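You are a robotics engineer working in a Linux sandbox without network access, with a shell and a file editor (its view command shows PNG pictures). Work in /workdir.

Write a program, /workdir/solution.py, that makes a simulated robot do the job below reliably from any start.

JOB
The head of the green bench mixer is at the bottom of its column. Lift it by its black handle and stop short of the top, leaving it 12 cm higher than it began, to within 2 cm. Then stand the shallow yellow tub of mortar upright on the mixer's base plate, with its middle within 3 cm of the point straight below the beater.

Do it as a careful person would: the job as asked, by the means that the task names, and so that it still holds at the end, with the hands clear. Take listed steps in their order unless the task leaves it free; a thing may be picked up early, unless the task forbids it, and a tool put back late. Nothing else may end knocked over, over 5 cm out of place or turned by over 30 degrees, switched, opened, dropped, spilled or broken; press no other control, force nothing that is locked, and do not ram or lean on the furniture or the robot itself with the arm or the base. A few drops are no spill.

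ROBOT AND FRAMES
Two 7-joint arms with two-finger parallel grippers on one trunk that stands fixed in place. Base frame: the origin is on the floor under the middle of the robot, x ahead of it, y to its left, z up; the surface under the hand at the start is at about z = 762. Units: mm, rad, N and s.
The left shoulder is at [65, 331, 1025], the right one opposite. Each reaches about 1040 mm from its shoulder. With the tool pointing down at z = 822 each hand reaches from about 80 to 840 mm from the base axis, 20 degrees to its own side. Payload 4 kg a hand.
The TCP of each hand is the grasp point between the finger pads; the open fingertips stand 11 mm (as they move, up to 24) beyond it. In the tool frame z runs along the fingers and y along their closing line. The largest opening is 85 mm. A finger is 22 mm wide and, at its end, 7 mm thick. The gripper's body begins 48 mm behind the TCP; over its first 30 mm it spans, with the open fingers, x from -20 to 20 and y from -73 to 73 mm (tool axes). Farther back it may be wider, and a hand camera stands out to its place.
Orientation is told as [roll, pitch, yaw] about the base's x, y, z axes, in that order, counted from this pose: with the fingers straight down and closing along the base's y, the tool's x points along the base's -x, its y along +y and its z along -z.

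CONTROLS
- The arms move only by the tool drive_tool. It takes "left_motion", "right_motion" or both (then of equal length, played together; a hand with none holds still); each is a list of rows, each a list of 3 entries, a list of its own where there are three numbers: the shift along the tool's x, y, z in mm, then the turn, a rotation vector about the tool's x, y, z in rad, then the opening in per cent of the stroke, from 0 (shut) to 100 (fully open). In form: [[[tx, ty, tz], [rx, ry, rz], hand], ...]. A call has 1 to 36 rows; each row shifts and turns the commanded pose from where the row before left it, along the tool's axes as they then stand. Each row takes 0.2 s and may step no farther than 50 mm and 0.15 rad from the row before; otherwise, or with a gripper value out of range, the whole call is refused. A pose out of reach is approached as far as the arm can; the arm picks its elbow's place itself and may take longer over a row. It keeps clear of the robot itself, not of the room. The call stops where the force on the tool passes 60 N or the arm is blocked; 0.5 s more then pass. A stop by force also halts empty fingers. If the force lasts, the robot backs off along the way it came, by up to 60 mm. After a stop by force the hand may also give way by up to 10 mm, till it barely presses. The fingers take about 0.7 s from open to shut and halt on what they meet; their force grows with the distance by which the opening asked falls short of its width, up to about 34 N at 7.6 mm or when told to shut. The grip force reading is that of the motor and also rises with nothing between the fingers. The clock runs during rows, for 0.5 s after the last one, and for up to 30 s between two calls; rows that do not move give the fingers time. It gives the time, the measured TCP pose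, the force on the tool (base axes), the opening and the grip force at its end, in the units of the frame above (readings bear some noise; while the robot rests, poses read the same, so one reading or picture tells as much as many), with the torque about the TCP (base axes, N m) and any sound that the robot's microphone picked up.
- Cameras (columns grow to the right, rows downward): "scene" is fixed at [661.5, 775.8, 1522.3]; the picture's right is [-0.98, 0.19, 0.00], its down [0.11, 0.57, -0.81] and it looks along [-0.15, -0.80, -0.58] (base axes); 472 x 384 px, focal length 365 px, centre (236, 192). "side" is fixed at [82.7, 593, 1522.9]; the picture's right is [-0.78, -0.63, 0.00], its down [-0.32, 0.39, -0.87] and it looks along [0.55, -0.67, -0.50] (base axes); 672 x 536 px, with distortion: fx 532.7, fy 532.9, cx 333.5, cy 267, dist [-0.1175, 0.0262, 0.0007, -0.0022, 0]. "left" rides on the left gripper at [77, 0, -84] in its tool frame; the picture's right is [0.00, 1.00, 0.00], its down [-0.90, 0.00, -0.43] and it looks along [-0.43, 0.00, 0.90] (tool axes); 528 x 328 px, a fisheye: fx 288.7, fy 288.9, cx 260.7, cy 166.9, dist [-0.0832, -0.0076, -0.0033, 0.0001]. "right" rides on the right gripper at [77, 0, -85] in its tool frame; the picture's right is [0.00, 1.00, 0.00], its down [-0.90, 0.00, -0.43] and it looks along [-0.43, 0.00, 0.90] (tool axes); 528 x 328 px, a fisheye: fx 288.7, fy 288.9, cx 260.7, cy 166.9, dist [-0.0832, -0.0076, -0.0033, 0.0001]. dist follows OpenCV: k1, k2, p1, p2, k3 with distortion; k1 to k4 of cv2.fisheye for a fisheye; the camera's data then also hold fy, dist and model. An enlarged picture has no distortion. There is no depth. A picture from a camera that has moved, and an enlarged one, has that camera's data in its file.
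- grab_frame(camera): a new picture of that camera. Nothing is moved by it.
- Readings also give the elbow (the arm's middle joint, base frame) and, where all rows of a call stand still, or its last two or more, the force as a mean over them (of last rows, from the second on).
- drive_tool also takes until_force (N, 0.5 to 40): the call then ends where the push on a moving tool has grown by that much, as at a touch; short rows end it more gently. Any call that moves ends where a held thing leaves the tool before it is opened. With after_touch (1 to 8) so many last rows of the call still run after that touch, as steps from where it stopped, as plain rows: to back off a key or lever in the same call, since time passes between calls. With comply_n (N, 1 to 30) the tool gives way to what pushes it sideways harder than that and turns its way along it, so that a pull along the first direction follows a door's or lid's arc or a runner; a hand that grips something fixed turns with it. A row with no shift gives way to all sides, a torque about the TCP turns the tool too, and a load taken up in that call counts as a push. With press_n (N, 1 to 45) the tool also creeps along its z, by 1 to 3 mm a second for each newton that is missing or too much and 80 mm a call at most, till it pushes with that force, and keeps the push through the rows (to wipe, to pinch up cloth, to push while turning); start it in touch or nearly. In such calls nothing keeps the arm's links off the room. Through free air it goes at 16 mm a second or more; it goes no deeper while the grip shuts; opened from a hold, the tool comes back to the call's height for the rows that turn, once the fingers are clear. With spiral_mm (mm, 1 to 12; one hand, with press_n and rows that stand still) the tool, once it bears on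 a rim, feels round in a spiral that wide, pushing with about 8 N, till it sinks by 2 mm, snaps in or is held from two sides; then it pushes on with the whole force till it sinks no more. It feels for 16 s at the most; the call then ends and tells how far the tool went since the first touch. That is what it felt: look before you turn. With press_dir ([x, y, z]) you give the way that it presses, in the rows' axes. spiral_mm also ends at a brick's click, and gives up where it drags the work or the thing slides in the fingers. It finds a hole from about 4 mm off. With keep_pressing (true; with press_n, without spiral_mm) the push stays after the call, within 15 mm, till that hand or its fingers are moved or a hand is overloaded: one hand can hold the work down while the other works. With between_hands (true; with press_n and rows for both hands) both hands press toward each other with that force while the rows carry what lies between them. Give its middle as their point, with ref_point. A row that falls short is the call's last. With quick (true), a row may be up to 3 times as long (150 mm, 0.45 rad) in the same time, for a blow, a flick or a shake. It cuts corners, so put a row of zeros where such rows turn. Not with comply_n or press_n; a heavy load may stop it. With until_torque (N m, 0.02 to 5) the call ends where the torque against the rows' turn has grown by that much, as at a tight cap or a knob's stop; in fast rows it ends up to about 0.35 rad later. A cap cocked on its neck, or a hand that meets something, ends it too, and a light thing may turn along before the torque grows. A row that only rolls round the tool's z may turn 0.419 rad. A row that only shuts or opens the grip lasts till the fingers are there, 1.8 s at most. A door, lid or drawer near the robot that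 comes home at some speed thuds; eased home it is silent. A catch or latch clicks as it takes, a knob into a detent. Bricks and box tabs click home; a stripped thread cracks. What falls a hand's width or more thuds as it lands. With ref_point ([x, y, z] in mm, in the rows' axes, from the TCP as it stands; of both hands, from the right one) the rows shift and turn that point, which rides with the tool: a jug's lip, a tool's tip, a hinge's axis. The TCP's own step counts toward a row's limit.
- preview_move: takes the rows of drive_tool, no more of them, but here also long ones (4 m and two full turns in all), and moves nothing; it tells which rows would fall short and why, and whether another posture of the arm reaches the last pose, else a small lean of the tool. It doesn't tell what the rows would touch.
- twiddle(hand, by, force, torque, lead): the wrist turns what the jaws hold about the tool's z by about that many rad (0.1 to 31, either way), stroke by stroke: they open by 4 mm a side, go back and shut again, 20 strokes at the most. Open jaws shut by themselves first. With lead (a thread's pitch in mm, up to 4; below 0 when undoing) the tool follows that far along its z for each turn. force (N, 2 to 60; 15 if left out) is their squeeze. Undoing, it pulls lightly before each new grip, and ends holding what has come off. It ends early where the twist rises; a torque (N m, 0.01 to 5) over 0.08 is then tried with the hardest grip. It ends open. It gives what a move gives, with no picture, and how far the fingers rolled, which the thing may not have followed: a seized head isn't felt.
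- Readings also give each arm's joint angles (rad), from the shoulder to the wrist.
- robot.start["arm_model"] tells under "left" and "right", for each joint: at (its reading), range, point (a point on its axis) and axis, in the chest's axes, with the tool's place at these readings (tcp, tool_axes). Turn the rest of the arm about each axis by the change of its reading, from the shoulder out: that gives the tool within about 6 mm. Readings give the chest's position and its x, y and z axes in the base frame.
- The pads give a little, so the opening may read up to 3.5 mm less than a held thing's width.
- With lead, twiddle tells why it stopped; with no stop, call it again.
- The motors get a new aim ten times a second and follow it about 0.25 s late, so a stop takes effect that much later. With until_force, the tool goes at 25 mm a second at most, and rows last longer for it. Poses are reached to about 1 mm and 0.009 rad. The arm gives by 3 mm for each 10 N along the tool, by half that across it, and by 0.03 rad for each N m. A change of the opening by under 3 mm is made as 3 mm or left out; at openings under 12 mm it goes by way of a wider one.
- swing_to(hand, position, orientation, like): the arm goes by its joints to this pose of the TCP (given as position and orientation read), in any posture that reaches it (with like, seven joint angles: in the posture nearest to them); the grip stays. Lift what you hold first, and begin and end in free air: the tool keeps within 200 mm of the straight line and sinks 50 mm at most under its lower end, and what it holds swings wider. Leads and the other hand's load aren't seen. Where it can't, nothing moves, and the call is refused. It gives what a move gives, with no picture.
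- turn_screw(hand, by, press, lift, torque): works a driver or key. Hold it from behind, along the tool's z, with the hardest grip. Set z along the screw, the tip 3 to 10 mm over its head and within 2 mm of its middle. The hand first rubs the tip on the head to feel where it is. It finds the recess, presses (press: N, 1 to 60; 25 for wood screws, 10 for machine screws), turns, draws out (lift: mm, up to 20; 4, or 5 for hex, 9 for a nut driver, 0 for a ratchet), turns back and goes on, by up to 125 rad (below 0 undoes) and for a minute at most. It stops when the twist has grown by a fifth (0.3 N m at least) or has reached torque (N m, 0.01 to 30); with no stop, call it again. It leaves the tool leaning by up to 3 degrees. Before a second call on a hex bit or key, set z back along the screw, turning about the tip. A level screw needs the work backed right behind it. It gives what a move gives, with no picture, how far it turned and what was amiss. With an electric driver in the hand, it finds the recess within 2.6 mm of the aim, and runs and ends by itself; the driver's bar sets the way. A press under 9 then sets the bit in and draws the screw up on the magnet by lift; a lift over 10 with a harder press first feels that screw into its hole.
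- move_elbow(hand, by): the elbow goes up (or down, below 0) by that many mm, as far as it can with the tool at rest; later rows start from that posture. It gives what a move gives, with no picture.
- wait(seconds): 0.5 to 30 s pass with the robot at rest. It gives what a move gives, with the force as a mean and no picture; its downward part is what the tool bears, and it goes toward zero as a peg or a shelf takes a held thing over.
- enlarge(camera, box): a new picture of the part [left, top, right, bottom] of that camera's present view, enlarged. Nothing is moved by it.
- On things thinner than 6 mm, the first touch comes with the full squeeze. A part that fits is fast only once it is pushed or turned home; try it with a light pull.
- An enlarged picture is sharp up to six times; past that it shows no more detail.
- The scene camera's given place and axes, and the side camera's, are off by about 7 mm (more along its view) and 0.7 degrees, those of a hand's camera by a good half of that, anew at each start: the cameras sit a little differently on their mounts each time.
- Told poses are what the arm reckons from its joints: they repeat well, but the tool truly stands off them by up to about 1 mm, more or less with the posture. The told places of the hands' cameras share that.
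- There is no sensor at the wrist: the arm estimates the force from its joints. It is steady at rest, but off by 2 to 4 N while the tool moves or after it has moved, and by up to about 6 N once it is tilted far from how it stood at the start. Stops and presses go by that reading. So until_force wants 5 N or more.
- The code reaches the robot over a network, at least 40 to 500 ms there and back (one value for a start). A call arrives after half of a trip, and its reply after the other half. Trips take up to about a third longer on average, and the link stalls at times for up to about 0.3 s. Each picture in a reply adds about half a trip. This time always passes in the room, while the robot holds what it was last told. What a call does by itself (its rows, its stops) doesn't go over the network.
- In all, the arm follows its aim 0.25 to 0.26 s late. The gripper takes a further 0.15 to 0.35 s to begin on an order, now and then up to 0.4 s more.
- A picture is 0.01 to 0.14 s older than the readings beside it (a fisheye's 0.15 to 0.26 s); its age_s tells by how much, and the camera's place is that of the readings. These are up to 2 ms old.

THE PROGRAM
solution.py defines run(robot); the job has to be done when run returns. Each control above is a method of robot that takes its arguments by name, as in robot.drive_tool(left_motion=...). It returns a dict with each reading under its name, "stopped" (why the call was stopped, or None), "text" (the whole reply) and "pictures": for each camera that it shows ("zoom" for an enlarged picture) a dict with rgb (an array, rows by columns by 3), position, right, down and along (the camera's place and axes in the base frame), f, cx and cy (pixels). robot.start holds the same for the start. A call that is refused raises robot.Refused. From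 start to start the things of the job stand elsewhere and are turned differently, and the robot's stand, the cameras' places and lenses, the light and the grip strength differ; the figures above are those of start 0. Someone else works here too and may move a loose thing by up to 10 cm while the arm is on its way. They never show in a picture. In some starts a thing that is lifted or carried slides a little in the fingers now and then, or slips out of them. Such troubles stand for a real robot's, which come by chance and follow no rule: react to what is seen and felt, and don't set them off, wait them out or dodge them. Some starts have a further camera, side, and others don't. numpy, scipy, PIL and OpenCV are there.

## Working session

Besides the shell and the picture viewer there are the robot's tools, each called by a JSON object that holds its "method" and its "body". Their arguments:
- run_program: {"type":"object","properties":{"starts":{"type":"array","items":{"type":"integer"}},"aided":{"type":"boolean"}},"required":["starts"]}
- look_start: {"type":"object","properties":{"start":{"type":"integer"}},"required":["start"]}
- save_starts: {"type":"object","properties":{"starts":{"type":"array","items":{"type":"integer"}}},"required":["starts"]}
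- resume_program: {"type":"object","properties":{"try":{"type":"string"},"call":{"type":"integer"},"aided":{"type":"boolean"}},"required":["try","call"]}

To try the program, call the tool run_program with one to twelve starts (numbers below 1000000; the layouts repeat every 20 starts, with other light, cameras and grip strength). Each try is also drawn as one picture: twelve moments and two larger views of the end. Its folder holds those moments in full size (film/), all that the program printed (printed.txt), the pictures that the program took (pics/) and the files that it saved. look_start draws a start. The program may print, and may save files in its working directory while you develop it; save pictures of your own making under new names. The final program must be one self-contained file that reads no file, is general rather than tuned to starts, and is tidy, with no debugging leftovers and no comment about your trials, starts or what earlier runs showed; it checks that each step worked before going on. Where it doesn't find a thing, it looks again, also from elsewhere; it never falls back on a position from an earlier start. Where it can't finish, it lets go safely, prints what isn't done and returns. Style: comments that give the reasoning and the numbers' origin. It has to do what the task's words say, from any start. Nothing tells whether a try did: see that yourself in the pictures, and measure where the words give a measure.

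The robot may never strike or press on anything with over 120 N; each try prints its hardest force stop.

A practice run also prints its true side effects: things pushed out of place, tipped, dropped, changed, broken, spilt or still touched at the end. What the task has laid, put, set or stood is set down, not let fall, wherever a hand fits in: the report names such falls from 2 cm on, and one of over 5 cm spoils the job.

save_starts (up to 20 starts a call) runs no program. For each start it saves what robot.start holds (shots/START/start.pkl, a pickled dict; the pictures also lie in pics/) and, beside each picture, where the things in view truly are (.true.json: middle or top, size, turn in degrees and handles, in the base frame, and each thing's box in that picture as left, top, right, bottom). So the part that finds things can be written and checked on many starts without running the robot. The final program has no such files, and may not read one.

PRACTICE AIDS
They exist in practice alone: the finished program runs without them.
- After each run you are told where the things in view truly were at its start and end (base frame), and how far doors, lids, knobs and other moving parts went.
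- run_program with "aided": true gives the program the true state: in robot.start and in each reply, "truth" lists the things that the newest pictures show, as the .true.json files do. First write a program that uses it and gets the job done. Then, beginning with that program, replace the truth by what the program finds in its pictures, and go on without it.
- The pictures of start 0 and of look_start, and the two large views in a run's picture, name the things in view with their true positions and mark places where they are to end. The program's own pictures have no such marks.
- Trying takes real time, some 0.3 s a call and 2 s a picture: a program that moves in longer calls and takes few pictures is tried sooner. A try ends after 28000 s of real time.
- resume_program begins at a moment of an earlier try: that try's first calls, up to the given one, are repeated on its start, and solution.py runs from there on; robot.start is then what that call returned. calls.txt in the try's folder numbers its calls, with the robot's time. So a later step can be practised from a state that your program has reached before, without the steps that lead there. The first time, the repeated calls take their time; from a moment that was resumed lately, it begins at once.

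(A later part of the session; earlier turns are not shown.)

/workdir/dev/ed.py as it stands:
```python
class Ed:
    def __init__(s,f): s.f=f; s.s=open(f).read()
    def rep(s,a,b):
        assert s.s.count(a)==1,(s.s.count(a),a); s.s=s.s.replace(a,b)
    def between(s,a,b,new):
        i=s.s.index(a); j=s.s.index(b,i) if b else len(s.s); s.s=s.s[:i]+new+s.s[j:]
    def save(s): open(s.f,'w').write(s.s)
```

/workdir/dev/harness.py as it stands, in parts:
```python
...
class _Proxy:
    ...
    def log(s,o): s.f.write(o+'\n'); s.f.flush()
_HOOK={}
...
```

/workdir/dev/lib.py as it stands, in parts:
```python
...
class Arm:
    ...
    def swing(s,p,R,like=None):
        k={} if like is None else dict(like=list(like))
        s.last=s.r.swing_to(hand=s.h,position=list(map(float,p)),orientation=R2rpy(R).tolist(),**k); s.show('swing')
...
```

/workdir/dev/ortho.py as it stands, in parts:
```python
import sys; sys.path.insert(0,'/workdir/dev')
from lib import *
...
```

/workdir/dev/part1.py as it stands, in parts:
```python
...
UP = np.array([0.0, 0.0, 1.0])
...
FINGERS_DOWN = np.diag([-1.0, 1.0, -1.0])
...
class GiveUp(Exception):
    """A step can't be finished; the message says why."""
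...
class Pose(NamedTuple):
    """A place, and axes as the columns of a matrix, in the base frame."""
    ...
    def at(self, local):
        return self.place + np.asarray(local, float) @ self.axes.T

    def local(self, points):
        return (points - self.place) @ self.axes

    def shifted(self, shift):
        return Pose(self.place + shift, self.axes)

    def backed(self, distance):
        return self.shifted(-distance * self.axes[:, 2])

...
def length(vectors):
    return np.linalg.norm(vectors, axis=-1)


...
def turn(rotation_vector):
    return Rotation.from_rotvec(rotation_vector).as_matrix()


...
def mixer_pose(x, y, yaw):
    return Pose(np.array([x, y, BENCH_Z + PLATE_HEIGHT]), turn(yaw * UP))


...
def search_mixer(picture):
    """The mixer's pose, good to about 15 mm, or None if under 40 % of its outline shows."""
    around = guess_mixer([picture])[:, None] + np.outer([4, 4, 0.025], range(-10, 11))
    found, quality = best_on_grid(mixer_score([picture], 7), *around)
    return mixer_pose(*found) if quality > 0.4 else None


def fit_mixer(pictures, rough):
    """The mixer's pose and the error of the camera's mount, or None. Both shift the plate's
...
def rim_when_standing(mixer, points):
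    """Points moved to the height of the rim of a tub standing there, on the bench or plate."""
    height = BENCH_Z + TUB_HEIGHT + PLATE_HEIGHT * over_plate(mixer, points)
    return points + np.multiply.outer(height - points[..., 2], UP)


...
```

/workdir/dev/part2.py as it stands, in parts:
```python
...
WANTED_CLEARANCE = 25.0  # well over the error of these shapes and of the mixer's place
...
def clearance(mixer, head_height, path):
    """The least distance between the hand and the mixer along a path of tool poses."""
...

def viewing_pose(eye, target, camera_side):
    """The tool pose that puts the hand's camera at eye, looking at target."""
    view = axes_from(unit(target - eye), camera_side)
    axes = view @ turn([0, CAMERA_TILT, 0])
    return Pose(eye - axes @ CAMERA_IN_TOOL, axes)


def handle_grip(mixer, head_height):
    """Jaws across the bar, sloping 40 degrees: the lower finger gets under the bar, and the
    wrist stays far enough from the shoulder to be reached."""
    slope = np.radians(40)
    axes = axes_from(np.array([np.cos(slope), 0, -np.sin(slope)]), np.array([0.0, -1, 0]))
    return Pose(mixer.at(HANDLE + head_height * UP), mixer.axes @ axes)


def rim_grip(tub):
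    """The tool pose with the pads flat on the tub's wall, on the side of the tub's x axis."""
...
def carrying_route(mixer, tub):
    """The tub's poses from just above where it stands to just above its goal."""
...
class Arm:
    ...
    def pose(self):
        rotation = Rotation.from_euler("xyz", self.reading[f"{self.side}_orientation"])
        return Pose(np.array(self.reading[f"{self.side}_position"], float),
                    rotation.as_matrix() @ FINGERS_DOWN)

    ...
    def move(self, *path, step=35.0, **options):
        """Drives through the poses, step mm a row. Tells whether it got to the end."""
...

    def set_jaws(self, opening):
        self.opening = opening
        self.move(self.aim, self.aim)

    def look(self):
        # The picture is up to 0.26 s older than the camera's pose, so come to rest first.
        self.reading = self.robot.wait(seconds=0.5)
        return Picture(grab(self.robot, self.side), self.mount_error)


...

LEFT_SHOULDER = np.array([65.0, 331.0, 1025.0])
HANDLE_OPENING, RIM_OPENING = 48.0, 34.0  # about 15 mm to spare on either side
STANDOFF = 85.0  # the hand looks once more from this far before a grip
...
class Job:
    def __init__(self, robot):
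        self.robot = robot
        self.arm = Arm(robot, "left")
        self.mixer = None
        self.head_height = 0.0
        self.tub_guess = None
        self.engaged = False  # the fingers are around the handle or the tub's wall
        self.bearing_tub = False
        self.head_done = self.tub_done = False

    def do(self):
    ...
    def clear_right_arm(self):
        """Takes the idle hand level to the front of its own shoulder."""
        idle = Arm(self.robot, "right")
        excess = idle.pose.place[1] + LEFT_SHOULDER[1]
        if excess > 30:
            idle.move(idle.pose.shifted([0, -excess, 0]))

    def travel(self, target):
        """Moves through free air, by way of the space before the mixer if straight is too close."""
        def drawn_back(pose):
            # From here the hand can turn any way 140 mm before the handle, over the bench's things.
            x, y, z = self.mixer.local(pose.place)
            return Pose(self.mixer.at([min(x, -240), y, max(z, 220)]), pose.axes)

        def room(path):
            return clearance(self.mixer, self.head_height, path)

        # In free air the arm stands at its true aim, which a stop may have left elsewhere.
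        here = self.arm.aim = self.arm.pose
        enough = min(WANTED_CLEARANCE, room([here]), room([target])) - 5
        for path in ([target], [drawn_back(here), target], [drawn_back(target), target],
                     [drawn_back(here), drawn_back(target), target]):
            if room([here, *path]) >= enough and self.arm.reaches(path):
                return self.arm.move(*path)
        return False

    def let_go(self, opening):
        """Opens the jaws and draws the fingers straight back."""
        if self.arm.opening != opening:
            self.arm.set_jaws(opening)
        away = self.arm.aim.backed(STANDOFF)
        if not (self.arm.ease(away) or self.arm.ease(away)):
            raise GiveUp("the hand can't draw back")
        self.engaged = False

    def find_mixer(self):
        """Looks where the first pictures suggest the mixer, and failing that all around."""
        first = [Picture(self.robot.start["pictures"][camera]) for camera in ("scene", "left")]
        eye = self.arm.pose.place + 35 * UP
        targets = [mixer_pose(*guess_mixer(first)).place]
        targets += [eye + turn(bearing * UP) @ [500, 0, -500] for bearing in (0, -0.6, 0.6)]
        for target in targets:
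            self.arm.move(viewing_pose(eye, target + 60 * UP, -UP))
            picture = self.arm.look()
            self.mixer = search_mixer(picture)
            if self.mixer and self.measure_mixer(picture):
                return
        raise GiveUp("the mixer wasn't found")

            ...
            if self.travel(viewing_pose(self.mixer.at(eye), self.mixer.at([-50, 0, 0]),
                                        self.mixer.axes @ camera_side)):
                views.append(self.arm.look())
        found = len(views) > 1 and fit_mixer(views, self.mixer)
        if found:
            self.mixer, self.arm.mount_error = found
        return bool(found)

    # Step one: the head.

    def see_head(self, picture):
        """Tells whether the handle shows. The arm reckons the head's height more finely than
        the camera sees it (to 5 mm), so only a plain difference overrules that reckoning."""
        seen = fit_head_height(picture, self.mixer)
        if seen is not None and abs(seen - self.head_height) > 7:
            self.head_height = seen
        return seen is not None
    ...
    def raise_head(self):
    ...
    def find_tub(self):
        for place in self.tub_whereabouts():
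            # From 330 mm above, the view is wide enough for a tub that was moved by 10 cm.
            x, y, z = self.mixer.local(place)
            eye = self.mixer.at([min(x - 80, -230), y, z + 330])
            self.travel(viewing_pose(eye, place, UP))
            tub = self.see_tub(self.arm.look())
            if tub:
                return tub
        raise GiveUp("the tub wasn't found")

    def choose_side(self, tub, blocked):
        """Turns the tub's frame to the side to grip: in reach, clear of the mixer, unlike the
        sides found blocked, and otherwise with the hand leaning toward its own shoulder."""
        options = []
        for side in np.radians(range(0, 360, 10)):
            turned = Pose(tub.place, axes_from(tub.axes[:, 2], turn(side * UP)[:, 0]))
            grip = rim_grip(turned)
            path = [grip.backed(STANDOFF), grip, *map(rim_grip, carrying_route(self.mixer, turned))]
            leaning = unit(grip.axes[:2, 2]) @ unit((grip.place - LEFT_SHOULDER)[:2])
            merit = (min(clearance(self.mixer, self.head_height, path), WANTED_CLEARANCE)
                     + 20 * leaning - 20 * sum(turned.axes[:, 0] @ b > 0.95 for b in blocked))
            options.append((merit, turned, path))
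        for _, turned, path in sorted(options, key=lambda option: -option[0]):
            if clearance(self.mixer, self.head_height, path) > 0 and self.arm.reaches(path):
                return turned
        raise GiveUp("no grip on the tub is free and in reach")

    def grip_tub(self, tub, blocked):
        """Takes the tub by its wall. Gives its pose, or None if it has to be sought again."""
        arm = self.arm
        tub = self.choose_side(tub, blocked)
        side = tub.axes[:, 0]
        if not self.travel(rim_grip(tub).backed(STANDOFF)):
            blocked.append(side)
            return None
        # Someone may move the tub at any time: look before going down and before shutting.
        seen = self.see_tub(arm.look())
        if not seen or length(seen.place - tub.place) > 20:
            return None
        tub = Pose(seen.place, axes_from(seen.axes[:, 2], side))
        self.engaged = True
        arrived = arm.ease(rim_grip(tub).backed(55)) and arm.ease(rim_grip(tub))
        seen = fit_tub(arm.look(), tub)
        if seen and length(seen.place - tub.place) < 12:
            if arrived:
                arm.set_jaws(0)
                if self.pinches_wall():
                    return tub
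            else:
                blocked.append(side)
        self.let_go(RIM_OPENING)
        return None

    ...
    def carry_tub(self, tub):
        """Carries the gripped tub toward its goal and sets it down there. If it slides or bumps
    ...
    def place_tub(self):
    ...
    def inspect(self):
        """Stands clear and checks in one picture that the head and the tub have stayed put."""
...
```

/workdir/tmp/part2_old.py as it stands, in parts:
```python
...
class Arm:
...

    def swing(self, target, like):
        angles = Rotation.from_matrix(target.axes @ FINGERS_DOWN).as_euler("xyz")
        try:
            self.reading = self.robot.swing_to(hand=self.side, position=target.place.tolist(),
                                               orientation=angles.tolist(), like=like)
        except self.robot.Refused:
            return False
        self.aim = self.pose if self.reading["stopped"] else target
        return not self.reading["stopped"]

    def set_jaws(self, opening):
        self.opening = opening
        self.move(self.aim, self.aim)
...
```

```bash
cd /workdir && python3 - <<'E'
import sys; sys.path.insert(0,'/workdir/dev')
from ed import Ed
e=Ed('dev/part2.py')
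e.rep('''    def set_jaws(''','''    def swing(self, target, like):
        """Goes by the joints, into the posture nearest to like. Tells whether it got there."""
        angles = Rotation.from_matrix(target.axes @ FINGERS_DOWN).as_euler("xyz")
        try:
            self.reading = self.robot.swing_to(hand=self.side, position=target.place.tolist(),
                                               orientation=angles.tolist(), like=like)
        except self.robot.Refused:
            return False
        self.aim = self.pose
        return not self.reading["stopped"]

    def set_jaws(''')
e.rep('LEFT_SHOULDER =','''# Joint angles with the elbow out to the left, away from the other arm. From here the joints
# have room for the half turn that the hand makes during the job.
ELBOW_OUT = [-1.3, 0.5, -1.7, 1.4, 0.5, 1.5, 2.3]
LEFT_SHOULDER =''')
e.rep('''        self.mixer = None
''','''        self.lookout = None  # a tool pose in open air, from which the mixer is first seen
        self.mixer = None
''')
e.rep('''def viewing_pose(''','''def drawn_back(mixer, pose):
    """The nearest place where the hand can turn freely: 140 mm before the handle, and above
    the things on the bench."""
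    x, y, z = mixer.local(pose.place)
    return Pose(mixer.at([min(x, -240), y, max(z, 220)]), pose.axes)


def viewing_pose(''')
e.between('    def travel(','    def let_go','''    def clear_path(self, target):
        """A path through free air to target, straight or else by way of the space before the
        mixer; None if none is clear and in reach."""
        def room(path):
            return clearance(self.mixer, self.head_height, path)

        # In free air the arm stands at its true aim, which a stop may have left elsewhere.
        here = self.arm.aim = self.arm.pose
        out, back_in = drawn_back(self.mixer, here), drawn_back(self.mixer, target)
        enough = min(WANTED_CLEARANCE, room([here]), room([target])) - 5
        for path in ([target], [out, target], [back_in, target], [out, back_in, target]):
            if room([here, *path]) >= enough and self.arm.reaches(path):
                return path
        return None

    def unwind(self):
        """Swings the arm into a fresh posture at the lookout, as moves along lines can wind its
        joints up to their ends. A swing may stray by 200 mm, so it needs that much room."""
        arm = self.arm
        if self.mixer:
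            arm.move(drawn_back(self.mixer, arm.aim), Pose(self.lookout.place, arm.aim.axes))
            if clearance(self.mixer, self.head_height, [arm.pose]) < 200:
                return False
        return arm.swing(self.lookout, ELBOW_OUT) or arm.move(self.lookout)

    def travel(self, target):
        """Moves the empty hand to target. Tells whether it got there."""
        path = self.clear_path(target)
        if not path and self.unwind():
            path = self.clear_path(target)
        return bool(path) and self.arm.move(*path)

''')
e.between('''            self.arm.move(viewing_pose(eye, target + 60''','    # Step one','''            self.lookout = viewing_pose(eye, target + 60 * UP, -UP)
            self.unwind()
            far_view = self.arm.look()
            self.mixer = search_mixer(far_view)
            if self.mixer and self.measure_mixer(far_view):
                return
        raise GiveUp("the mixer wasn't found")

    def measure_mixer(self, far_view):
        """Adds a nearer view with the hand rolled a quarter turn. Tells whether both agree."""
        eye, target = self.mixer.at([[-260, 0, 450], [-30, 0, 100]])
        if not self.travel(viewing_pose(eye, target, -self.mixer.axes[:, 1])):
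            return False
        found = fit_mixer([far_view, self.arm.look()], self.mixer)
        if found:
            self.mixer, self.arm.mount_error = found
        return bool(found)

''')
e.rep('''        sides found blocked, and otherwise with the hand leaning toward its own shoulder."""''','''        sides found blocked, and otherwise with the hand leaning toward its own shoulder.
        Gives None if no side will do."""''')
e.rep('''        raise GiveUp("no grip on the tub is free and in reach")''','''        return None''')
e.rep('''        side = tub.axes[:, 0]
''','''        if not tub:
            self.unwind()
            return None
        side = tub.axes[:, 0]
''')
e.rep("min(x - 80, -230), y, z + 330","min(x - 80, -200), y, z + 330")
e.save()
E
cat > dev/plan_test.py <<'E'
exec(open('dev/part1.py').read()+open('dev/part2.py').read())
class A:
    def reaches(s,p): return True
j=Job.__new__(Job); j.arm=A(); j.head_height=120; j.mixer=M=mixer_pose(840,220,0)
xs=range(-300,101,50); print('     ',*[f'{x:7d}' for x in xs])
for y in (0,-60,-120,-185,-220,-260,-320):
    o=[]
    for x in xs:
        if x>0 and y>-185: o.append('      -'); continue
        tub=Pose(rim_when_standing(M,M.at([x,y,0])),np.eye(3)); t=j.choose_side(tub,[])
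        if not t: o.append('   none'); continue
        g=rim_grip(t); c=clearance(M,120,[g.backed(STANDOFF),g,*map(rim_grip,carrying_route(M,t))])
        o.append(f'{np.degrees(np.arctan2(t.axes[1,0],t.axes[0,0])):4.0f}/{c:2.0f}')
    print(f'{y:5d}',*o)
E
python3 dev/plan_test.py
```

```text
         -300    -250    -200    -150    -100     -50       0      50     100
    0  100/19  100/19  100/19  100/19  100/19  100/19  130/17       -       -
  -60  100/19  100/19  100/19  100/19  100/19  100/19  140/18       -       -
 -120   90/19   90/19   90/19   90/19   90/16  110/16  130/16       -       -
 -185   80/19   90/19   90/19   90/19   90/16  100/16  100/16  120/16  130/16
 -220   80/19   80/19   80/19   90/19   90/19   90/19   90/19  100/19  120/18
 -260   80/19   80/19   80/19   80/19   80/19   90/19   90/19   90/19  100/19
 -320   70/19   70/19   80/19   80/19   80/19   80/19   80/19   80/19   90/19
```

```bash
cd /workdir && cat > dev/stress.py <<'E'

def _truth(robot):
    r=robot.r.grab_frame(camera='left'); t={x['name']:x for x in r['truth']}
    u=t.get('mortar tub'); return (u['centre'],u['tilt']) if u else None
def _put(job,x,y):
    g=globals(); old=g['carrying_route']
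    def route(mixer,tub):
        goal=Pose(rim_when_standing(mixer,mixer.at([x,y,0])),np.eye(3)); g['carrying_route']=old
        real=job.arm.reaches; job.arm.reaches=lambda p:True
        goal=job.choose_side(goal,[]); job.arm.reaches=real
        return [old(mixer,tub)[0]]+old(mixer,goal)[::-1][1:]
    job.arm.opening=RIM_OPENING
    for _ in range(4):
        tub=job.find_tub()
        if length(job.mixer.local(tub.place)[:2]-[x,y])<25: return
        tub=job.grip_tub(tub,[])
        if tub: g['carrying_route']=route; job.carry_tub(tub)
        if length(job.mixer.local(job.tub_guess.place)[:2]-[x,y])<25: return
def _fault(job,P,kind):
    if kind.startswith('drop'):
        n=[int(kind[4:])]
        def h(s,who,k):
            if 'carry_tub' in who:
                n[0]-=1
                if n[0]==0:
                    rows=k['left_motion']; m=int(len(rows)*float(_FR)); del _HOOK['drive_tool']
                    if m: s.r.drive_tool(left_motion=rows[:m])
                    s.r.drive_tool(left_motion=[[[0,0,0],[0,0,0],20]]*2); k['left_motion']=rows[m:]; s.log('DROPPED')
        _HOOK['drive_tool']=h
    if kind.startswith('fake'):
        d=np.array([float(v) for v in kind[5:].split(',')]+[0]); n=[int(kind[4])]; real=Job.see_tub
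        def see(p):
            t=real(job,p); n[0]-=1
            if n[0]<=0: del job.see_tub
            if t: t=job.tub_guess=t.shifted(d)
            return t
        job.see_tub=see
    if kind.startswith('wind'):
        n=[int(kind[4:])]
        def cp(t):
            n[0]-=1; p=Job.clear_path(job,t)
            if n[0]==0: del job.clear_path; return None
            return p
        job.clear_path=cp
_FR=0.5
def _run(P):
    t={x['name']:x for x in P.start['truth']}; key=tuple(int(v) for v in t['mortar tub']['centre'][:2])
    job=Job(P); S=_SCEN[key]
    job.clear_right_arm(); job.find_mixer(); job.raise_head()
    for place,kind in S:
        P.log(f'==== {place} {kind}')
        if place: _put(job,*place); job.travel(handle_grip(job.mixer,120).backed(STANDOFF)); job.tub_guess=None
        P.log('---- test'); n=P.n
        _fault(job,P,kind); job.tub_done=False
        try: job.place_tub()
        except GiveUp as e: print('GIVEUP',e)
        print(place,kind,'calls',P.n-n,_truth(P))
    job.inspect()
E
cat > tmp/scen.py <<'E'
_SCEN={(617,66):[(None,'drop2'),((-235,-250),'wind2'),((80,-205),'fake1-70,-70')],
(811,23):[(None,'drop3'),((85,-215),'wind1'),((-130,-290),'fake2 0,18')],
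(575,13):[(None,'drop3'),((-260,-95),'fake2 0,-60'),((-205,-50),'drop2')],
(625,122):[(None,'drop4'),((0,-232),'fake2 40,30'),((-240,-260),'wind3')]}
E
cat dev/part1.py dev/part2.py dev/harness.py dev/stress.py tmp/scen.py > solution.py
```

```text
(no output)
```

{"method": "run_program", "body": {"starts": [50,22,34,46], "aided": true}}

```text
start 50: the program ran to its end; ended at 593 s after 393 calls; force stops 0; side effects: none; picture: runs/015_start50/film.png
truly, at the start (base frame, mm): mixer head middle [795.0, 271.0, 1061.0], slid to 0.0 (shut 0.0, open 170.0); mortar tub middle [617.0, 66.0, 797.0], turned -165.0 degrees; mixer's base plate top [740.0, 270.0, 784.0], turned -90.0 degrees; patched panel middle [360.0, -397.0, 769.0], turned -90.0 degrees; measuring jug middle [330.0, -130.0, 834.0], turned -70.0 degrees; brick middle [625.0, -345.0, 794.0], turned 0.0 degrees; fan heater heat dial middle [770.0, -215.0, 996.0], turned to 0.0 degrees (shut 0.0, open 120.0); skimmed sample panel middle [545.0, -150.0, 769.0], turned -90.0 degrees
truly, at the end (base frame, mm): mixer head middle [795.0, 271.0, 1180.0], slid to 118.9 (shut 0.0, open 170.0); mortar tub middle [733.0, 267.0, 819.0], turned -60.0 degrees; mixer's base plate top [740.0, 270.0, 784.0], turned -90.0 degrees; beater middle [740.0, 270.0, 1040.0], turned to 0.0 degrees (shut 0.0, open 360.0); patched panel middle [360.0, -397.0, 769.0], turned -90.0 degrees; measuring jug middle [330.0, -130.0, 834.0], turned -70.0 degrees; brick middle [625.0, -345.0, 794.0], turned 0.0 degrees; fan heater heat dial middle [770.0, -215.0, 996.0], turned to 0.0 degrees (shut 0.0, open 120.0); skimmed sample panel middle [545.0, -150.0, 769.0], turned -90.0 degrees; bench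 scale middle [370.0, 300.0, 771.0], turned -90.0 degrees
truly, parts that move: mixer head slides from 0 (shut) to 170 (open) mm: 0 at the start, 0 to 118.9 on the way, 118.9 at the end; fan heater heat dial turns from 0 (shut) to 120 (open) degrees: 0 at the start, 0 to 0 on the way, 0 at the end; beater turns from 0 (shut) to 360 (open) degrees: 0 at the start, 0 to 0 on the way, 0 at the end; mixer switch turns from -8 (shut) to 8 (open) degrees: -8 at the start, -8 to -8 on the way, -8 at the end; bench scale tare button slides from 0 (shut) to 2 (open) mm: -0 at the start, -0 to -0 on the way, -0 at the end; dial turns from 0 (shut) to 355 (open) degrees: 0 at the start, 0 to 0 on the way, 0 at the end; sanding drawer slides from 0 (shut) to 330 (open) mm: 0 at the start, 0 to 0 on the way, 0 at the end
None drop2 calls 65 ([734.0, 272.0, 819.0], 0)
(-235, -250) wind2 calls 48 ([737.0, 278.0, 819.0], 0)
(80, -205) fake1-70,-70 calls 48 ([733.0, 267.0, 819.0], 0)

start 22: the program ran to its end; ended at 656 s after 392 calls; force stops 0; side effects: none; picture: runs/015_start22/film.png
truly, at the start (base frame, mm): mixer head middle [895.0, 220.0, 1061.0], slid to 0.0 (shut 0.0, open 170.0); mortar tub middle [811.0, 23.0, 797.0], turned 161.0 degrees; mixer's base plate top [840.0, 220.0, 784.0], turned -90.0 degrees; measuring jug middle [430.0, -180.0, 834.0], turned -70.0 degrees
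truly, at the end (base frame, mm): mixer head middle [895.0, 220.0, 1180.0], slid to 119.2 (shut 0.0, open 170.0); mortar tub middle [838.0, 217.0, 819.0], turned -150.0 degrees; mixer's base plate top [840.0, 220.0, 784.0], turned -90.0 degrees; beater middle [840.0, 220.0, 1040.0], turned to 0.0 degrees (shut 0.0, open 360.0); bench scale middle [470.0, 250.0, 771.0], turned -90.0 degrees
truly, parts that move: mixer head slides from 0 (shut) to 170 (open) mm: 0 at the start, 0 to 119.2 on the way, 119.2 at the end; beater turns from 0 (shut) to 360 (open) degrees: 0 at the start, 0 to 0 on the way, 0 at the end; mixer switch turns from -8 (shut) to 8 (open) degrees: -8 at the start, -8 to -8 on the way, -8 at the end; bench scale tare button slides from 0 (shut) to 2 (open) mm: -0 at the start, -0 to -0 on the way, -0 at the end; dial turns from 0 (shut) to 355 (open) degrees: 0 at the start, 0 to 0 on the way, 0 at the end; fan heater heat dial turns from 0 (shut) to 120 (open) degrees: 0 at the start, 0 to 0 on the way, 0 at the end; sanding drawer slides from 0 (shut) to 330 (open) mm: 0 at the start, 0 to 0 on the way, 0 at the end
None drop3 calls 42 ([834.0, 220.0, 819.0], 0)
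(85, -215) wind1 calls 94 ([834.0, 219.0, 819.0], 0)
(-130, -290) fake2 0,18 calls 75 ([838.0, 217.0, 819.0], 0)

start 34: the program ran to its end; ended at 371 s after 294 calls; force stops 0; side effects: none; picture: runs/015_start34/film.png
truly, at the start (base frame, mm): mixer head middle [795.0, 221.0, 1061.0], slid to 0.0 (shut 0.0, open 170.0); mortar tub middle [575.0, 13.0, 797.0], turned -177.0 degrees; mixer's base plate top [740.0, 220.0, 784.0], turned -90.0 degrees; measuring jug middle [330.0, -180.0, 834.0], turned -70.0 degrees; patched panel middle [360.0, -447.0, 769.0], turned -90.0 degrees; skimmed sample panel middle [545.0, -200.0, 769.0], turned -90.0 degrees; brick middle [625.0, -395.0, 794.0], turned 0.0 degrees; fan heater heat dial middle [770.0, -265.0, 996.0], turned to 0.0 degrees (shut 0.0, open 120.0)
truly, at the end (base frame, mm): mixer head middle [795.0, 221.0, 1180.0], slid to 118.9 (shut 0.0, open 170.0); mortar tub middle [737.0, 224.0, 819.0], turned -71.0 degrees; mixer's base plate top [740.0, 220.0, 784.0], turned -90.0 degrees; beater middle [740.0, 220.0, 1040.0], turned to 0.0 degrees (shut 0.0, open 360.0); measuring jug middle [330.0, -180.0, 834.0], turned -70.0 degrees; patched panel middle [360.0, -447.0, 769.0], turned -90.0 degrees; skimmed sample panel middle [545.0, -200.0, 769.0], turned -90.0 degrees; brick middle [625.0, -395.0, 794.0], turned 0.0 degrees; fan heater heat dial middle [770.0, -265.0, 996.0], turned to 0.0 degrees (shut 0.0, open 120.0); bench scale middle [370.0, 250.0, 771.0], turned -90.0 degrees
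truly, parts that move: mixer head slides from 0 (shut) to 170 (open) mm: 0 at the start, 0 to 118.9 on the way, 118.9 at the end; fan heater heat dial turns from 0 (shut) to 120 (open) degrees: 0 at the start, 0 to 0 on the way, 0 at the end; beater turns from 0 (shut) to 360 (open) degrees: 0 at the start, 0 to 0 on the way, 0 at the end; mixer switch turns from -8 (shut) to 8 (open) degrees: -8 at the start, -8 to -8 on the way, -8 at the end; bench scale tare button slides from 0 (shut) to 2 (open) mm: -0 at the start, -0 to -0 on the way, -0 at the end; dial turns from 0 (shut) to 355 (open) degrees: 0 at the start, 0 to 0 on the way, 0 at the end; sanding drawer slides from 0 (shut) to 330 (open) mm: 0 at the start, 0 to 0 on the way, 0 at the end
None drop3 calls 42 ([732.0, 221.0, 819.0], 0)
(-260, -95) fake2 0,-60 calls 53 ([734.0, 222.0, 819.0], 0)
(-205, -50) drop2 calls 62 ([737.0, 224.0, 819.0], 0)

start 46: the program ran to its end; ended at 494 s after 311 calls; force stops 0; side effects: none; picture: runs/015_start46/film.png
truly, at the start (base frame, mm): mixer head middle [895.0, 271.0, 1061.0], slid to 0.0 (shut 0.0, open 170.0); mortar tub middle [625.0, 122.0, 797.0], turned 4.0 degrees; mixer's base plate top [840.0, 270.0, 784.0], turned -90.0 degrees; measuring jug middle [430.0, -130.0, 834.0], turned -70.0 degrees; patched panel middle [460.0, -397.0, 769.0], turned -90.0 degrees
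truly, at the end (base frame, mm): mixer head middle [895.0, 271.0, 1180.0], slid to 118.6 (shut 0.0, open 170.0); mortar tub middle [835.0, 267.0, 819.0], turned 60.0 degrees; mixer's base plate top [840.0, 270.0, 784.0], turned -90.0 degrees; beater middle [840.0, 270.0, 1040.0], turned to 0.0 degrees (shut 0.0, open 360.0); measuring jug middle [430.0, -130.0, 834.0], turned -70.0 degrees; patched panel middle [460.0, -397.0, 769.0], turned -90.0 degrees; bench scale middle [470.0, 300.0, 771.0], turned -90.0 degrees
truly, parts that move: mixer head slides from 0 (shut) to 170 (open) mm: 0 at the start, 0 to 118.6 on the way, 118.6 at the end; beater turns from 0 (shut) to 360 (open) degrees: 0 at the start, 0 to 0 on the way, 0 at the end; mixer switch turns from -8 (shut) to 8 (open) degrees: -8 at the start, -8 to -8 on the way, -8 at the end; bench scale tare button slides from 0 (shut) to 2 (open) mm: -0 at the start, -0 to -0 on the way, -0 at the end; dial turns from 0 (shut) to 355 (open) degrees: 0 at the start, 0 to 0 on the way, 0 at the end; sanding drawer slides from 0 (shut) to 330 (open) mm: 0 at the start, 0 to 0 on the way, 0 at the end; fan heater heat dial turns from 0 (shut) to 120 (open) degrees: 0 at the start, 0 to 0 on the way, 0 at the end
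None drop4 calls 61 ([841.0, 267.0, 819.0], 0)
(0, -232) fake2 40,30 calls 56 ([833.0, 268.0, 819.0], 0)
(-240, -260) wind3 calls 75 ([835.0, 267.0, 819.0], 0)
```

```bash
cd /workdir && cat dev/part1.py
```

```text
"""Raise the bench mixer's head by 12 cm, then stand the mortar tub under the beater.

The left arm does both steps. The mixer and the tub are found by fitting their shapes to the
colour edges in the pictures. Lengths are in mm, angles in rad unless given in degrees.
"""
import itertools
from typing import NamedTuple

import cv2
import numpy as np
from scipy.ndimage import gaussian_filter1d
from scipy.optimize import least_squares
from scipy.spatial.transform import Rotation

UP = np.array([0.0, 0.0, 1.0])

# From the task and the robot's description.
BENCH_Z = 762.0
LIFT, LIFT_TOLERANCE = 120.0, 20.0
PLACE_TOLERANCE = 30.0
STROKE = 85.0
FINGERS_DOWN = np.diag([-1.0, 1.0, -1.0])
CAMERA_IN_TOOL = np.array([77.0, 0.0, -84.0])
CAMERA_TILT = np.arctan2(0.43, 0.90)
MOUNT_SPREAD = np.array([4, 4, 6, 0.007, 0.007, 0.007])  # a hand camera's stated error

# The mixer's shape, measured in rectified pictures. Its frame has the origin on the base plate
# straight below the beater, x toward the column and z up.
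PLATE_HEIGHT, PLATE_FRONT, PLATE_BACK, PLATE_HALF_WIDTH = 22.0, -130.0, 200.0, 120.0
PLATE_ROUNDING = 5.0  # its edges are rounded, so the outline lies this far from top or bottom
HANDLE = np.array([-95.0, 0.0, 251.0])  # middle of the cross bar, head at the bottom
HANDLE_RADIUS, HANDLE_HALF_WIDTH = 8.0, 39.0
HEAD_TRAVEL = 170.0
# Boxes around its parts, as (lowest corner, highest corner).
STAND_BOXES = np.array([
    [[PLATE_FRONT, -PLATE_HALF_WIDTH, -PLATE_HEIGHT], [PLATE_BACK, PLATE_HALF_WIDTH, 0]],
    [[43, 65, 0], [57, 79, 26]],  # left peg
    [[43, -79, 0], [57, -65, 26]],  # right peg
    [[88, -114, 0], [190, -44, 130]],  # switch box with the switch
    [[125, -40, 0], [200, 70, 530]],  # column and gas strut
])
HEAD_BOXES = np.array([
    [[-4, -52, 12], [4, 52, 75]],  # beater
    [[-12, -12, 75], [12, 12, 226]],  # shaft
    [[-103, -47, 243], [-48, 47, 259]],  # handle
    [[-48, -47, 224], [130, 47, 280]],  # gear housing
    [[-12, -52, 280], [92, 52, 390]],  # motor
])

# The tub's shape, measured likewise. Its frame has the origin in the middle of the rim.
TUB_HEIGHT, RIM_OUTER, RIM_INNER, FOOT_RADIUS = 70.0, 73.0, 67.5, 57.5
MORTAR_DEPTH, MORTAR_RADIUS = 41.0, 59.5
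TUB_TAPER = np.radians(11)


class GiveUp(Exception):
    """A step can't be finished; the message says why."""


# ---------------------------------------------------------------- geometry

class Pose(NamedTuple):
    """A place, and axes as the columns of a matrix, in the base frame."""
    place: np.ndarray
    axes: np.ndarray

    def at(self, local):
        return self.place + np.asarray(local, float) @ self.axes.T

    def local(self, points):
        return (points - self.place) @ self.axes

    def shifted(self, shift):
        return Pose(self.place + shift, self.axes)

    def backed(self, distance):
        return self.shifted(-distance * self.axes[:, 2])

    def carried(self, old, new):
        """This pose once a body that it is fixed to has gone from pose old to pose new."""
        return Pose(new.at(old.local(self.place)), new.axes @ old.axes.T @ self.axes)


def length(vectors):
    return np.linalg.norm(vectors, axis=-1)


def unit(vectors):
    return vectors / length(vectors)[..., None]


def turn(rotation_vector):
    return Rotation.from_rotvec(rotation_vector).as_matrix()


def turn_between(a, b):
    """The rotation vector from pose a to pose b, in a's axes."""
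    return Rotation.from_matrix(a.axes.T @ b.axes).as_rotvec()


def tilt_of(pose):
    return np.arccos(np.clip(pose.axes[2, 2], -1, 1))


def axes_from(z, rough_x):
    x = unit(rough_x - (rough_x @ z) * z)
    return np.column_stack([x, np.cross(z, x), z])


def circle(count):
    angles = np.arange(count) * 2 * np.pi / count
    return np.column_stack([np.cos(angles), np.sin(angles), np.zeros(count)])


def steps_along(poses, step, step_turn=0.14):
    """Poses at most a step apart on the straight legs through poses, both ends included."""
    steps = [poses[0]]
    for a, b in zip(poses, poses[1:]):
        shift, rotation = b.place - a.place, turn_between(a, b)
        count = int(np.ceil(max(length(shift) / step, length(rotation) / step_turn, 1)))
        steps += [Pose(a.place + shift * i / count, a.axes @ turn(rotation * i / count))
                  for i in range(1, count + 1)]
    return steps


# ---------------------------------------------------------------- seeing

def ramp(values, low, high):
    return np.clip((values - low) / (high - low), 0, 1)


class Picture:
    """A picture as maps, from 0 to 1, of the mixer's green and the tub's yellow."""

    def __init__(self, data, mount_error=np.zeros(6)):
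        self.data = data
        self.remount(mount_error)
        red, green, blue = cv2.split(cv2.GaussianBlur(np.float32(data["rgb"]), (0, 0), 0.8))
        # Ratios don't depend on the brightness; the 20 keeps the grain of dark pixels down.
        # Green over red is 0.16 on the mixer and -0.07 on grey things in this warm light;
        # green over blue is 0.3 or more on the tub and 0.1 on grey things and on the mixer.
        over_red = (green - red) / (green + red + 20)
        over_blue = (green - blue) / (green + blue + 20)
        self.green = ramp(over_red, -0.02, 0.14) * ramp(over_blue, -0.02, 0.03)
        self.yellow = ramp(over_blue, 0.13, 0.31) * ramp(-over_red, -0.06, 0.0)
        # Blur shifts a ratio's edge toward the darker side, but not that of a difference.
        # The factors make these differences zero on grey things.
        self.green_light = green - 0.87 * red
        self.yellow_light = green - 1.25 * blue

    def remount(self, error):
        """Corrects the camera's told pose by a shift and a rotation vector in its own axes."""
        told = np.column_stack([self.data[axis] for axis in ("right", "down", "along")])
        self.eye = self.data["position"] + told @ error[:3]
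        self.axes = told @ turn(error[3:])

    def pixels(self, points):
        data = self.data
        x, y, z = np.moveaxis((points - self.eye) @ self.axes, -1, 0)
        off_axis = np.hypot(x, y) + 1e-9
        angle = np.arctan2(off_axis, z)
        # The angles are capped outside the field of view, before the lens models fold back.
        if data.get("model") == "fisheye":
            radius, terms = np.minimum(angle, 1.4), data["dist"]
        else:
            radius, terms = np.tan(np.minimum(angle, 1.0)), data.get("dist", ())[:2]
        radius = radius * (1 + sum(k * radius ** (2 * i + 2) for i, k in enumerate(terms)))
        return (data["cx"] + data["f"] * radius * x / off_axis,
                data["cy"] + data.get("fy", data["f"]) * radius * y / off_axis)

    def sample(self, colour, points):
        """The colour map at points (candidates x probes x 3); NaN outside the picture."""
        columns, rows = self.pixels(points)
        return cv2.remap(colour, np.float32(columns), np.float32(rows), cv2.INTER_LINEAR,
                         borderValue=np.nan)

    def share(self, colour, points):
        return np.nan_to_num(self.sample(colour, points)).mean(axis=1)

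    def contrast(self, colour, inside, outside):
        """Per candidate, how much more colour there is inside than outside; 1 is perfect."""
        return np.nan_to_num(self.sample(colour, inside) - self.sample(colour, outside)).mean(1)

    def trace(self, colour, light, points, inward, reach):
        """Shifts each point along inward, by up to reach either way, to where the colour sets in.
        Gives the sight lines to these places, and which of them are true edges."""
        offsets = np.arange(-reach, reach, 0.25)
        profiles = self.sample(light, points[:, None] + offsets[:, None] * inward[:, None])
        slopes = np.nan_to_num(gaussian_filter1d(profiles, 3, order=1, mode="nearest"))
        edge = points + offsets[slopes.argmax(axis=1), None] * inward
        contrast = self.contrast(colour, (edge + 3 * inward)[:, None], (edge - 5 * inward)[:, None])
        return unit(edge - self.eye), contrast > 0.35


def best_on_grid(score, *ranges):
    """The best of all combinations of the ranges' values, and its score."""
    grid = np.array(list(itertools.product(*ranges)), float)
    scores = np.concatenate([score(grid[i:i + 2000]) for i in range(0, len(grid), 2000)])
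    return grid[scores.argmax()], scores.max()


def mixer_pose(x, y, yaw):
    return Pose(np.array([x, y, BENCH_Z + PLATE_HEIGHT]), turn(yaw * UP))


def plate_outline(eye):
    """Points on the plate's front and side edges as seen from eye, and the directions out of
    the plate there, all in the mixer's frame."""
    edge = [(PLATE_FRONT, y, 0, -1, 0, 0) for y in np.linspace(-100, 100, 16)]
    edge += [(x, side * PLATE_HALF_WIDTH, 0, 0, side, 0)
             for side in (-1, 1) for x in np.linspace(-115, 70, 12)]
    top, outward = np.hsplit(np.array(edge, float), 2)
    # Where a side of the plate faces the camera, its lower edge is the outline.
    facing = ((eye - top) * outward).sum(-1, keepdims=True) > 0
    return top - UP * np.where(facing, PLATE_HEIGHT - PLATE_ROUNDING, PLATE_ROUNDING), outward


def mixer_score(pictures, band, head_weight=0.0):
    """Scores rows of (x, y, yaw) by the green within band of the plate's outline."""
    head = np.array([[-20, 0, 275], [40, 0, 310], [40, 0, 360], [160, 0, 350]], float)

    def score(rows):
        axes = turn(rows[:, 2:] * UP)
        origin = np.insert(rows[:, :2], 2, BENCH_Z + PLATE_HEIGHT, axis=1)[:, None]
        total = 0
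        for picture in pictures:
            line, outward = plate_outline((picture.eye - origin) @ axes)
            inside, outside, on_head = (origin + points @ axes.transpose(0, 2, 1) for points in
                                        (line - band * outward, line + band * outward, head))
            total += picture.contrast(picture.green, inside, outside)
            total += head_weight * picture.share(picture.green, on_head)
        return total / len(pictures)
    return score


def guess_mixer(pictures):
    """The likeliest (x, y, yaw) of a mixer within the arm's reach whose handle faces the robot."""
    return best_on_grid(mixer_score(pictures, 25, head_weight=0.5), range(400, 1101, 25),
                        range(-500, 801, 25), np.radians(range(-60, 61, 15)))[0]


def search_mixer(picture):
    """The mixer's pose, good to about 15 mm, or None if under 40 % of its outline shows."""
    around = guess_mixer([picture])[:, None] + np.outer([4, 4, 0.025], range(-10, 11))
    found, quality = best_on_grid(mixer_score([picture], 7), *around)
    return mixer_pose(*found) if quality > 0.4 else None


def fit_mixer(pictures, rough):
    """The mixer's pose and the error of the camera's mount, or None. Both shift the plate's
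    outline; pictures with the hand rolled differently tell them apart, to about 2 mm."""
    def unpack(unknowns):
        x, y, arc = unknowns[:3]
        return (Pose(rough.at([x, y, 0]), rough.axes @ turn(arc / PLATE_HALF_WIDTH * UP)),
                unknowns[3:] * MOUNT_SPREAD)

    def trace(picture, unknowns, reach):
        mixer, error = unpack(unknowns)
        picture.remount(error)
        line, outward = plate_outline(mixer.local(picture.eye))
        sights, sharp = picture.trace(picture.green, picture.green_light, mixer.at(line),
                                      -outward @ mixer.axes.T, reach)
        return sights[sharp] @ picture.axes, line[sharp], np.cross(UP, outward[sharp])

    def misses(unknowns, *traced):
        """The mount's error in units of its spread, then the sight lines' misses in pixels."""
        mixer, error = unpack(unknowns)
        parts = [unknowns[3:]]
        for picture, (sights, line, along) in zip(pictures, traced):
            picture.remount(error)
            normals = unit(np.cross(along, line - mixer.local(picture.eye))) @ mixer.axes.T
            parts.append(picture.data["f"] * (sights @ picture.axes.T * normals).sum(-1))
        return np.concatenate(parts)

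    unknowns = np.zeros(9)
    for reach in (30, 14, 8):
        traced = [trace(picture, unknowns, reach) for picture in pictures]
        fit = least_squares(misses, unknowns, args=traced, loss="soft_l1")
        unknowns = fit.x
    # Half of the 40 outline points in each picture have to agree.
    return unpack(unknowns) if np.sum(abs(fit.fun[6:]) < 2) > 20 * len(pictures) else None


def fit_head_height(picture, mixer):
    """How far the handle is above its lowest place, or None if it doesn't show. It is sought
    as a U of black tube with green beside it."""
    tube = [(0, y, 0, 0, 1, 0) for y in np.linspace(-28, 28, 14)]  # places and directions
    tube += [(x, side * HANDLE_HALF_WIDTH, 0, 1, 0, 0)
             for side in (-1, 1) for x in np.linspace(12, 40, 7)]
    tube = np.array(tube, float)

    def score(shifts):
        middle = mixer.at(HANDLE + tube[:, :3] + shifts[:, None])
        across = unit(np.cross(middle - picture.eye, tube[:, 3:] @ mixer.axes.T))
        middle, across = np.hstack([middle, middle]), np.hstack([across, -across])
        return picture.contrast(picture.green, middle + (HANDLE_RADIUS + 2.5) * across,
                                middle + (HANDLE_RADIUS - 2.5) * across)

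    # The sideways play takes up the error of the mixer's measured place.
    shift, quality = best_on_grid(score, [0], range(-4, 5, 2), np.arange(-15, HEAD_TRAVEL + 15))
    return shift[2] if quality > 0.2 else None


def over_plate(mixer, points, margin=0.0):
    """Whether points lie over the base plate, at least margin inside its edges."""
    local = mixer.local(points)
    return ((local[..., 0] > PLATE_FRONT + margin)
            & (abs(local[..., 1]) < PLATE_HALF_WIDTH - margin))


def rim_when_standing(mixer, points):
    """Points moved to the height of the rim of a tub standing there, on the bench or plate."""
    height = BENCH_Z + TUB_HEIGHT + PLATE_HEIGHT * over_plate(mixer, points)
    return points + np.multiply.outer(height - points[..., 2], UP)


def tub_edges(eye, middle, axes, count):
    """Where the tub's yellow ends as seen from eye, at count places around it: for the upper
    and for the lower edge, the radius, the depth under the rim, and +1 if the yellow lies
    outward of the edge or -1 if inward."""
    outward = circle(count) @ axes.T
    wall_normal = outward * np.cos(TUB_TAPER) - axes[:, 2] * np.sin(TUB_TAPER)
    outer = ((eye - middle - RIM_INNER * outward) * wall_normal).sum(-1, keepdims=True) > 0
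    # The outer wall shows from the rim's inner edge down to the foot; the inner wall shows
    # from the rim's outer edge down to the mortar.
    side = np.where(outer, 1.0, -1.0)
    return [(np.where(outer, RIM_INNER, RIM_OUTER), 0 * side, side),
            (np.where(outer, FOOT_RADIUS, MORTAR_RADIUS),
             np.where(outer, TUB_HEIGHT, MORTAR_DEPTH), -side)]


def search_tub(picture, mixer):
    """The rough pose of the tub anywhere within the arm's reach, or None."""
    ring, band = circle(20), 7

    def score(places):
        middle = rim_when_standing(mixer, places)[:, None]
        total = 0
        edges = tub_edges(picture.eye, middle, np.eye(3), len(ring))
        for weight, (radius, depth, side) in zip((0.7, 0.3), edges):
            edge, across = middle + radius * ring - depth * UP, band * side * ring
            total += weight * picture.contrast(picture.yellow, edge + across, edge - across)
        # Mortar is grey: a yellow middle means some vessel with yellow contents.
        return total * (1 - picture.share(picture.yellow, middle + 15 * ring[::4] - 20 * UP))

    place, quality = best_on_grid(score, range(200, 1051, band), range(-500, 701, band), [0])
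    return Pose(rim_when_standing(mixer, place), np.eye(3)) if quality > 0.25 else None


def trace_tub(picture, tub, reach, count):
    """Seeks the tub's edges within reach of where its pose puts them. Gives the sight lines to
    the edge points found, with the radius and the depth of the circle that each lies on."""
    outward = np.tile(circle(count) @ tub.axes.T, (2, 1))
    radius, depth, side = np.concatenate(tub_edges(picture.eye, *tub, count), axis=1)
    edge = tub.place + radius * outward - depth * tub.axes[:, 2]
    sights, sharp = picture.trace(picture.yellow, picture.yellow_light, edge, side * outward, reach)
    return sights[sharp], radius[sharp, 0], depth[sharp, 0]


def fit_tub(picture, rough, standing=False):
    """The tub's pose near a rough one, or None; standing keeps the rough height and tilt."""
    count = 72

    def changed(change):
        change = np.pad(change, (0, 6 - len(change)))
        return Pose(rough.place + change[:3], turn(change[3:] / RIM_OUTER) @ rough.axes)

    def misses(change, sights, radius, depth):
        tub = changed(change)
        eye, sights = tub.local(picture.eye), sights @ tub.axes
        hits = eye - sights * ((eye[2] + depth) / sights[:, 2])[:, None]
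        return length(hits[:, :2]) - radius

    change = np.zeros(2 if standing else 5)
    for reach in (20, 14, 8, 5):
        traced = trace_tub(picture, changed(change), reach, count)
        if len(traced[0]) < 20:
            return None
        fit = least_squares(misses, change, args=traced, loss="cauchy", f_scale=reach / 8)
        change = fit.x
    # The fingers and the beater may hide much, so a third of both edges is enough.
    return changed(change) if np.sum(abs(fit.fun) < 2.5) > 2 * count / 3 else None
```

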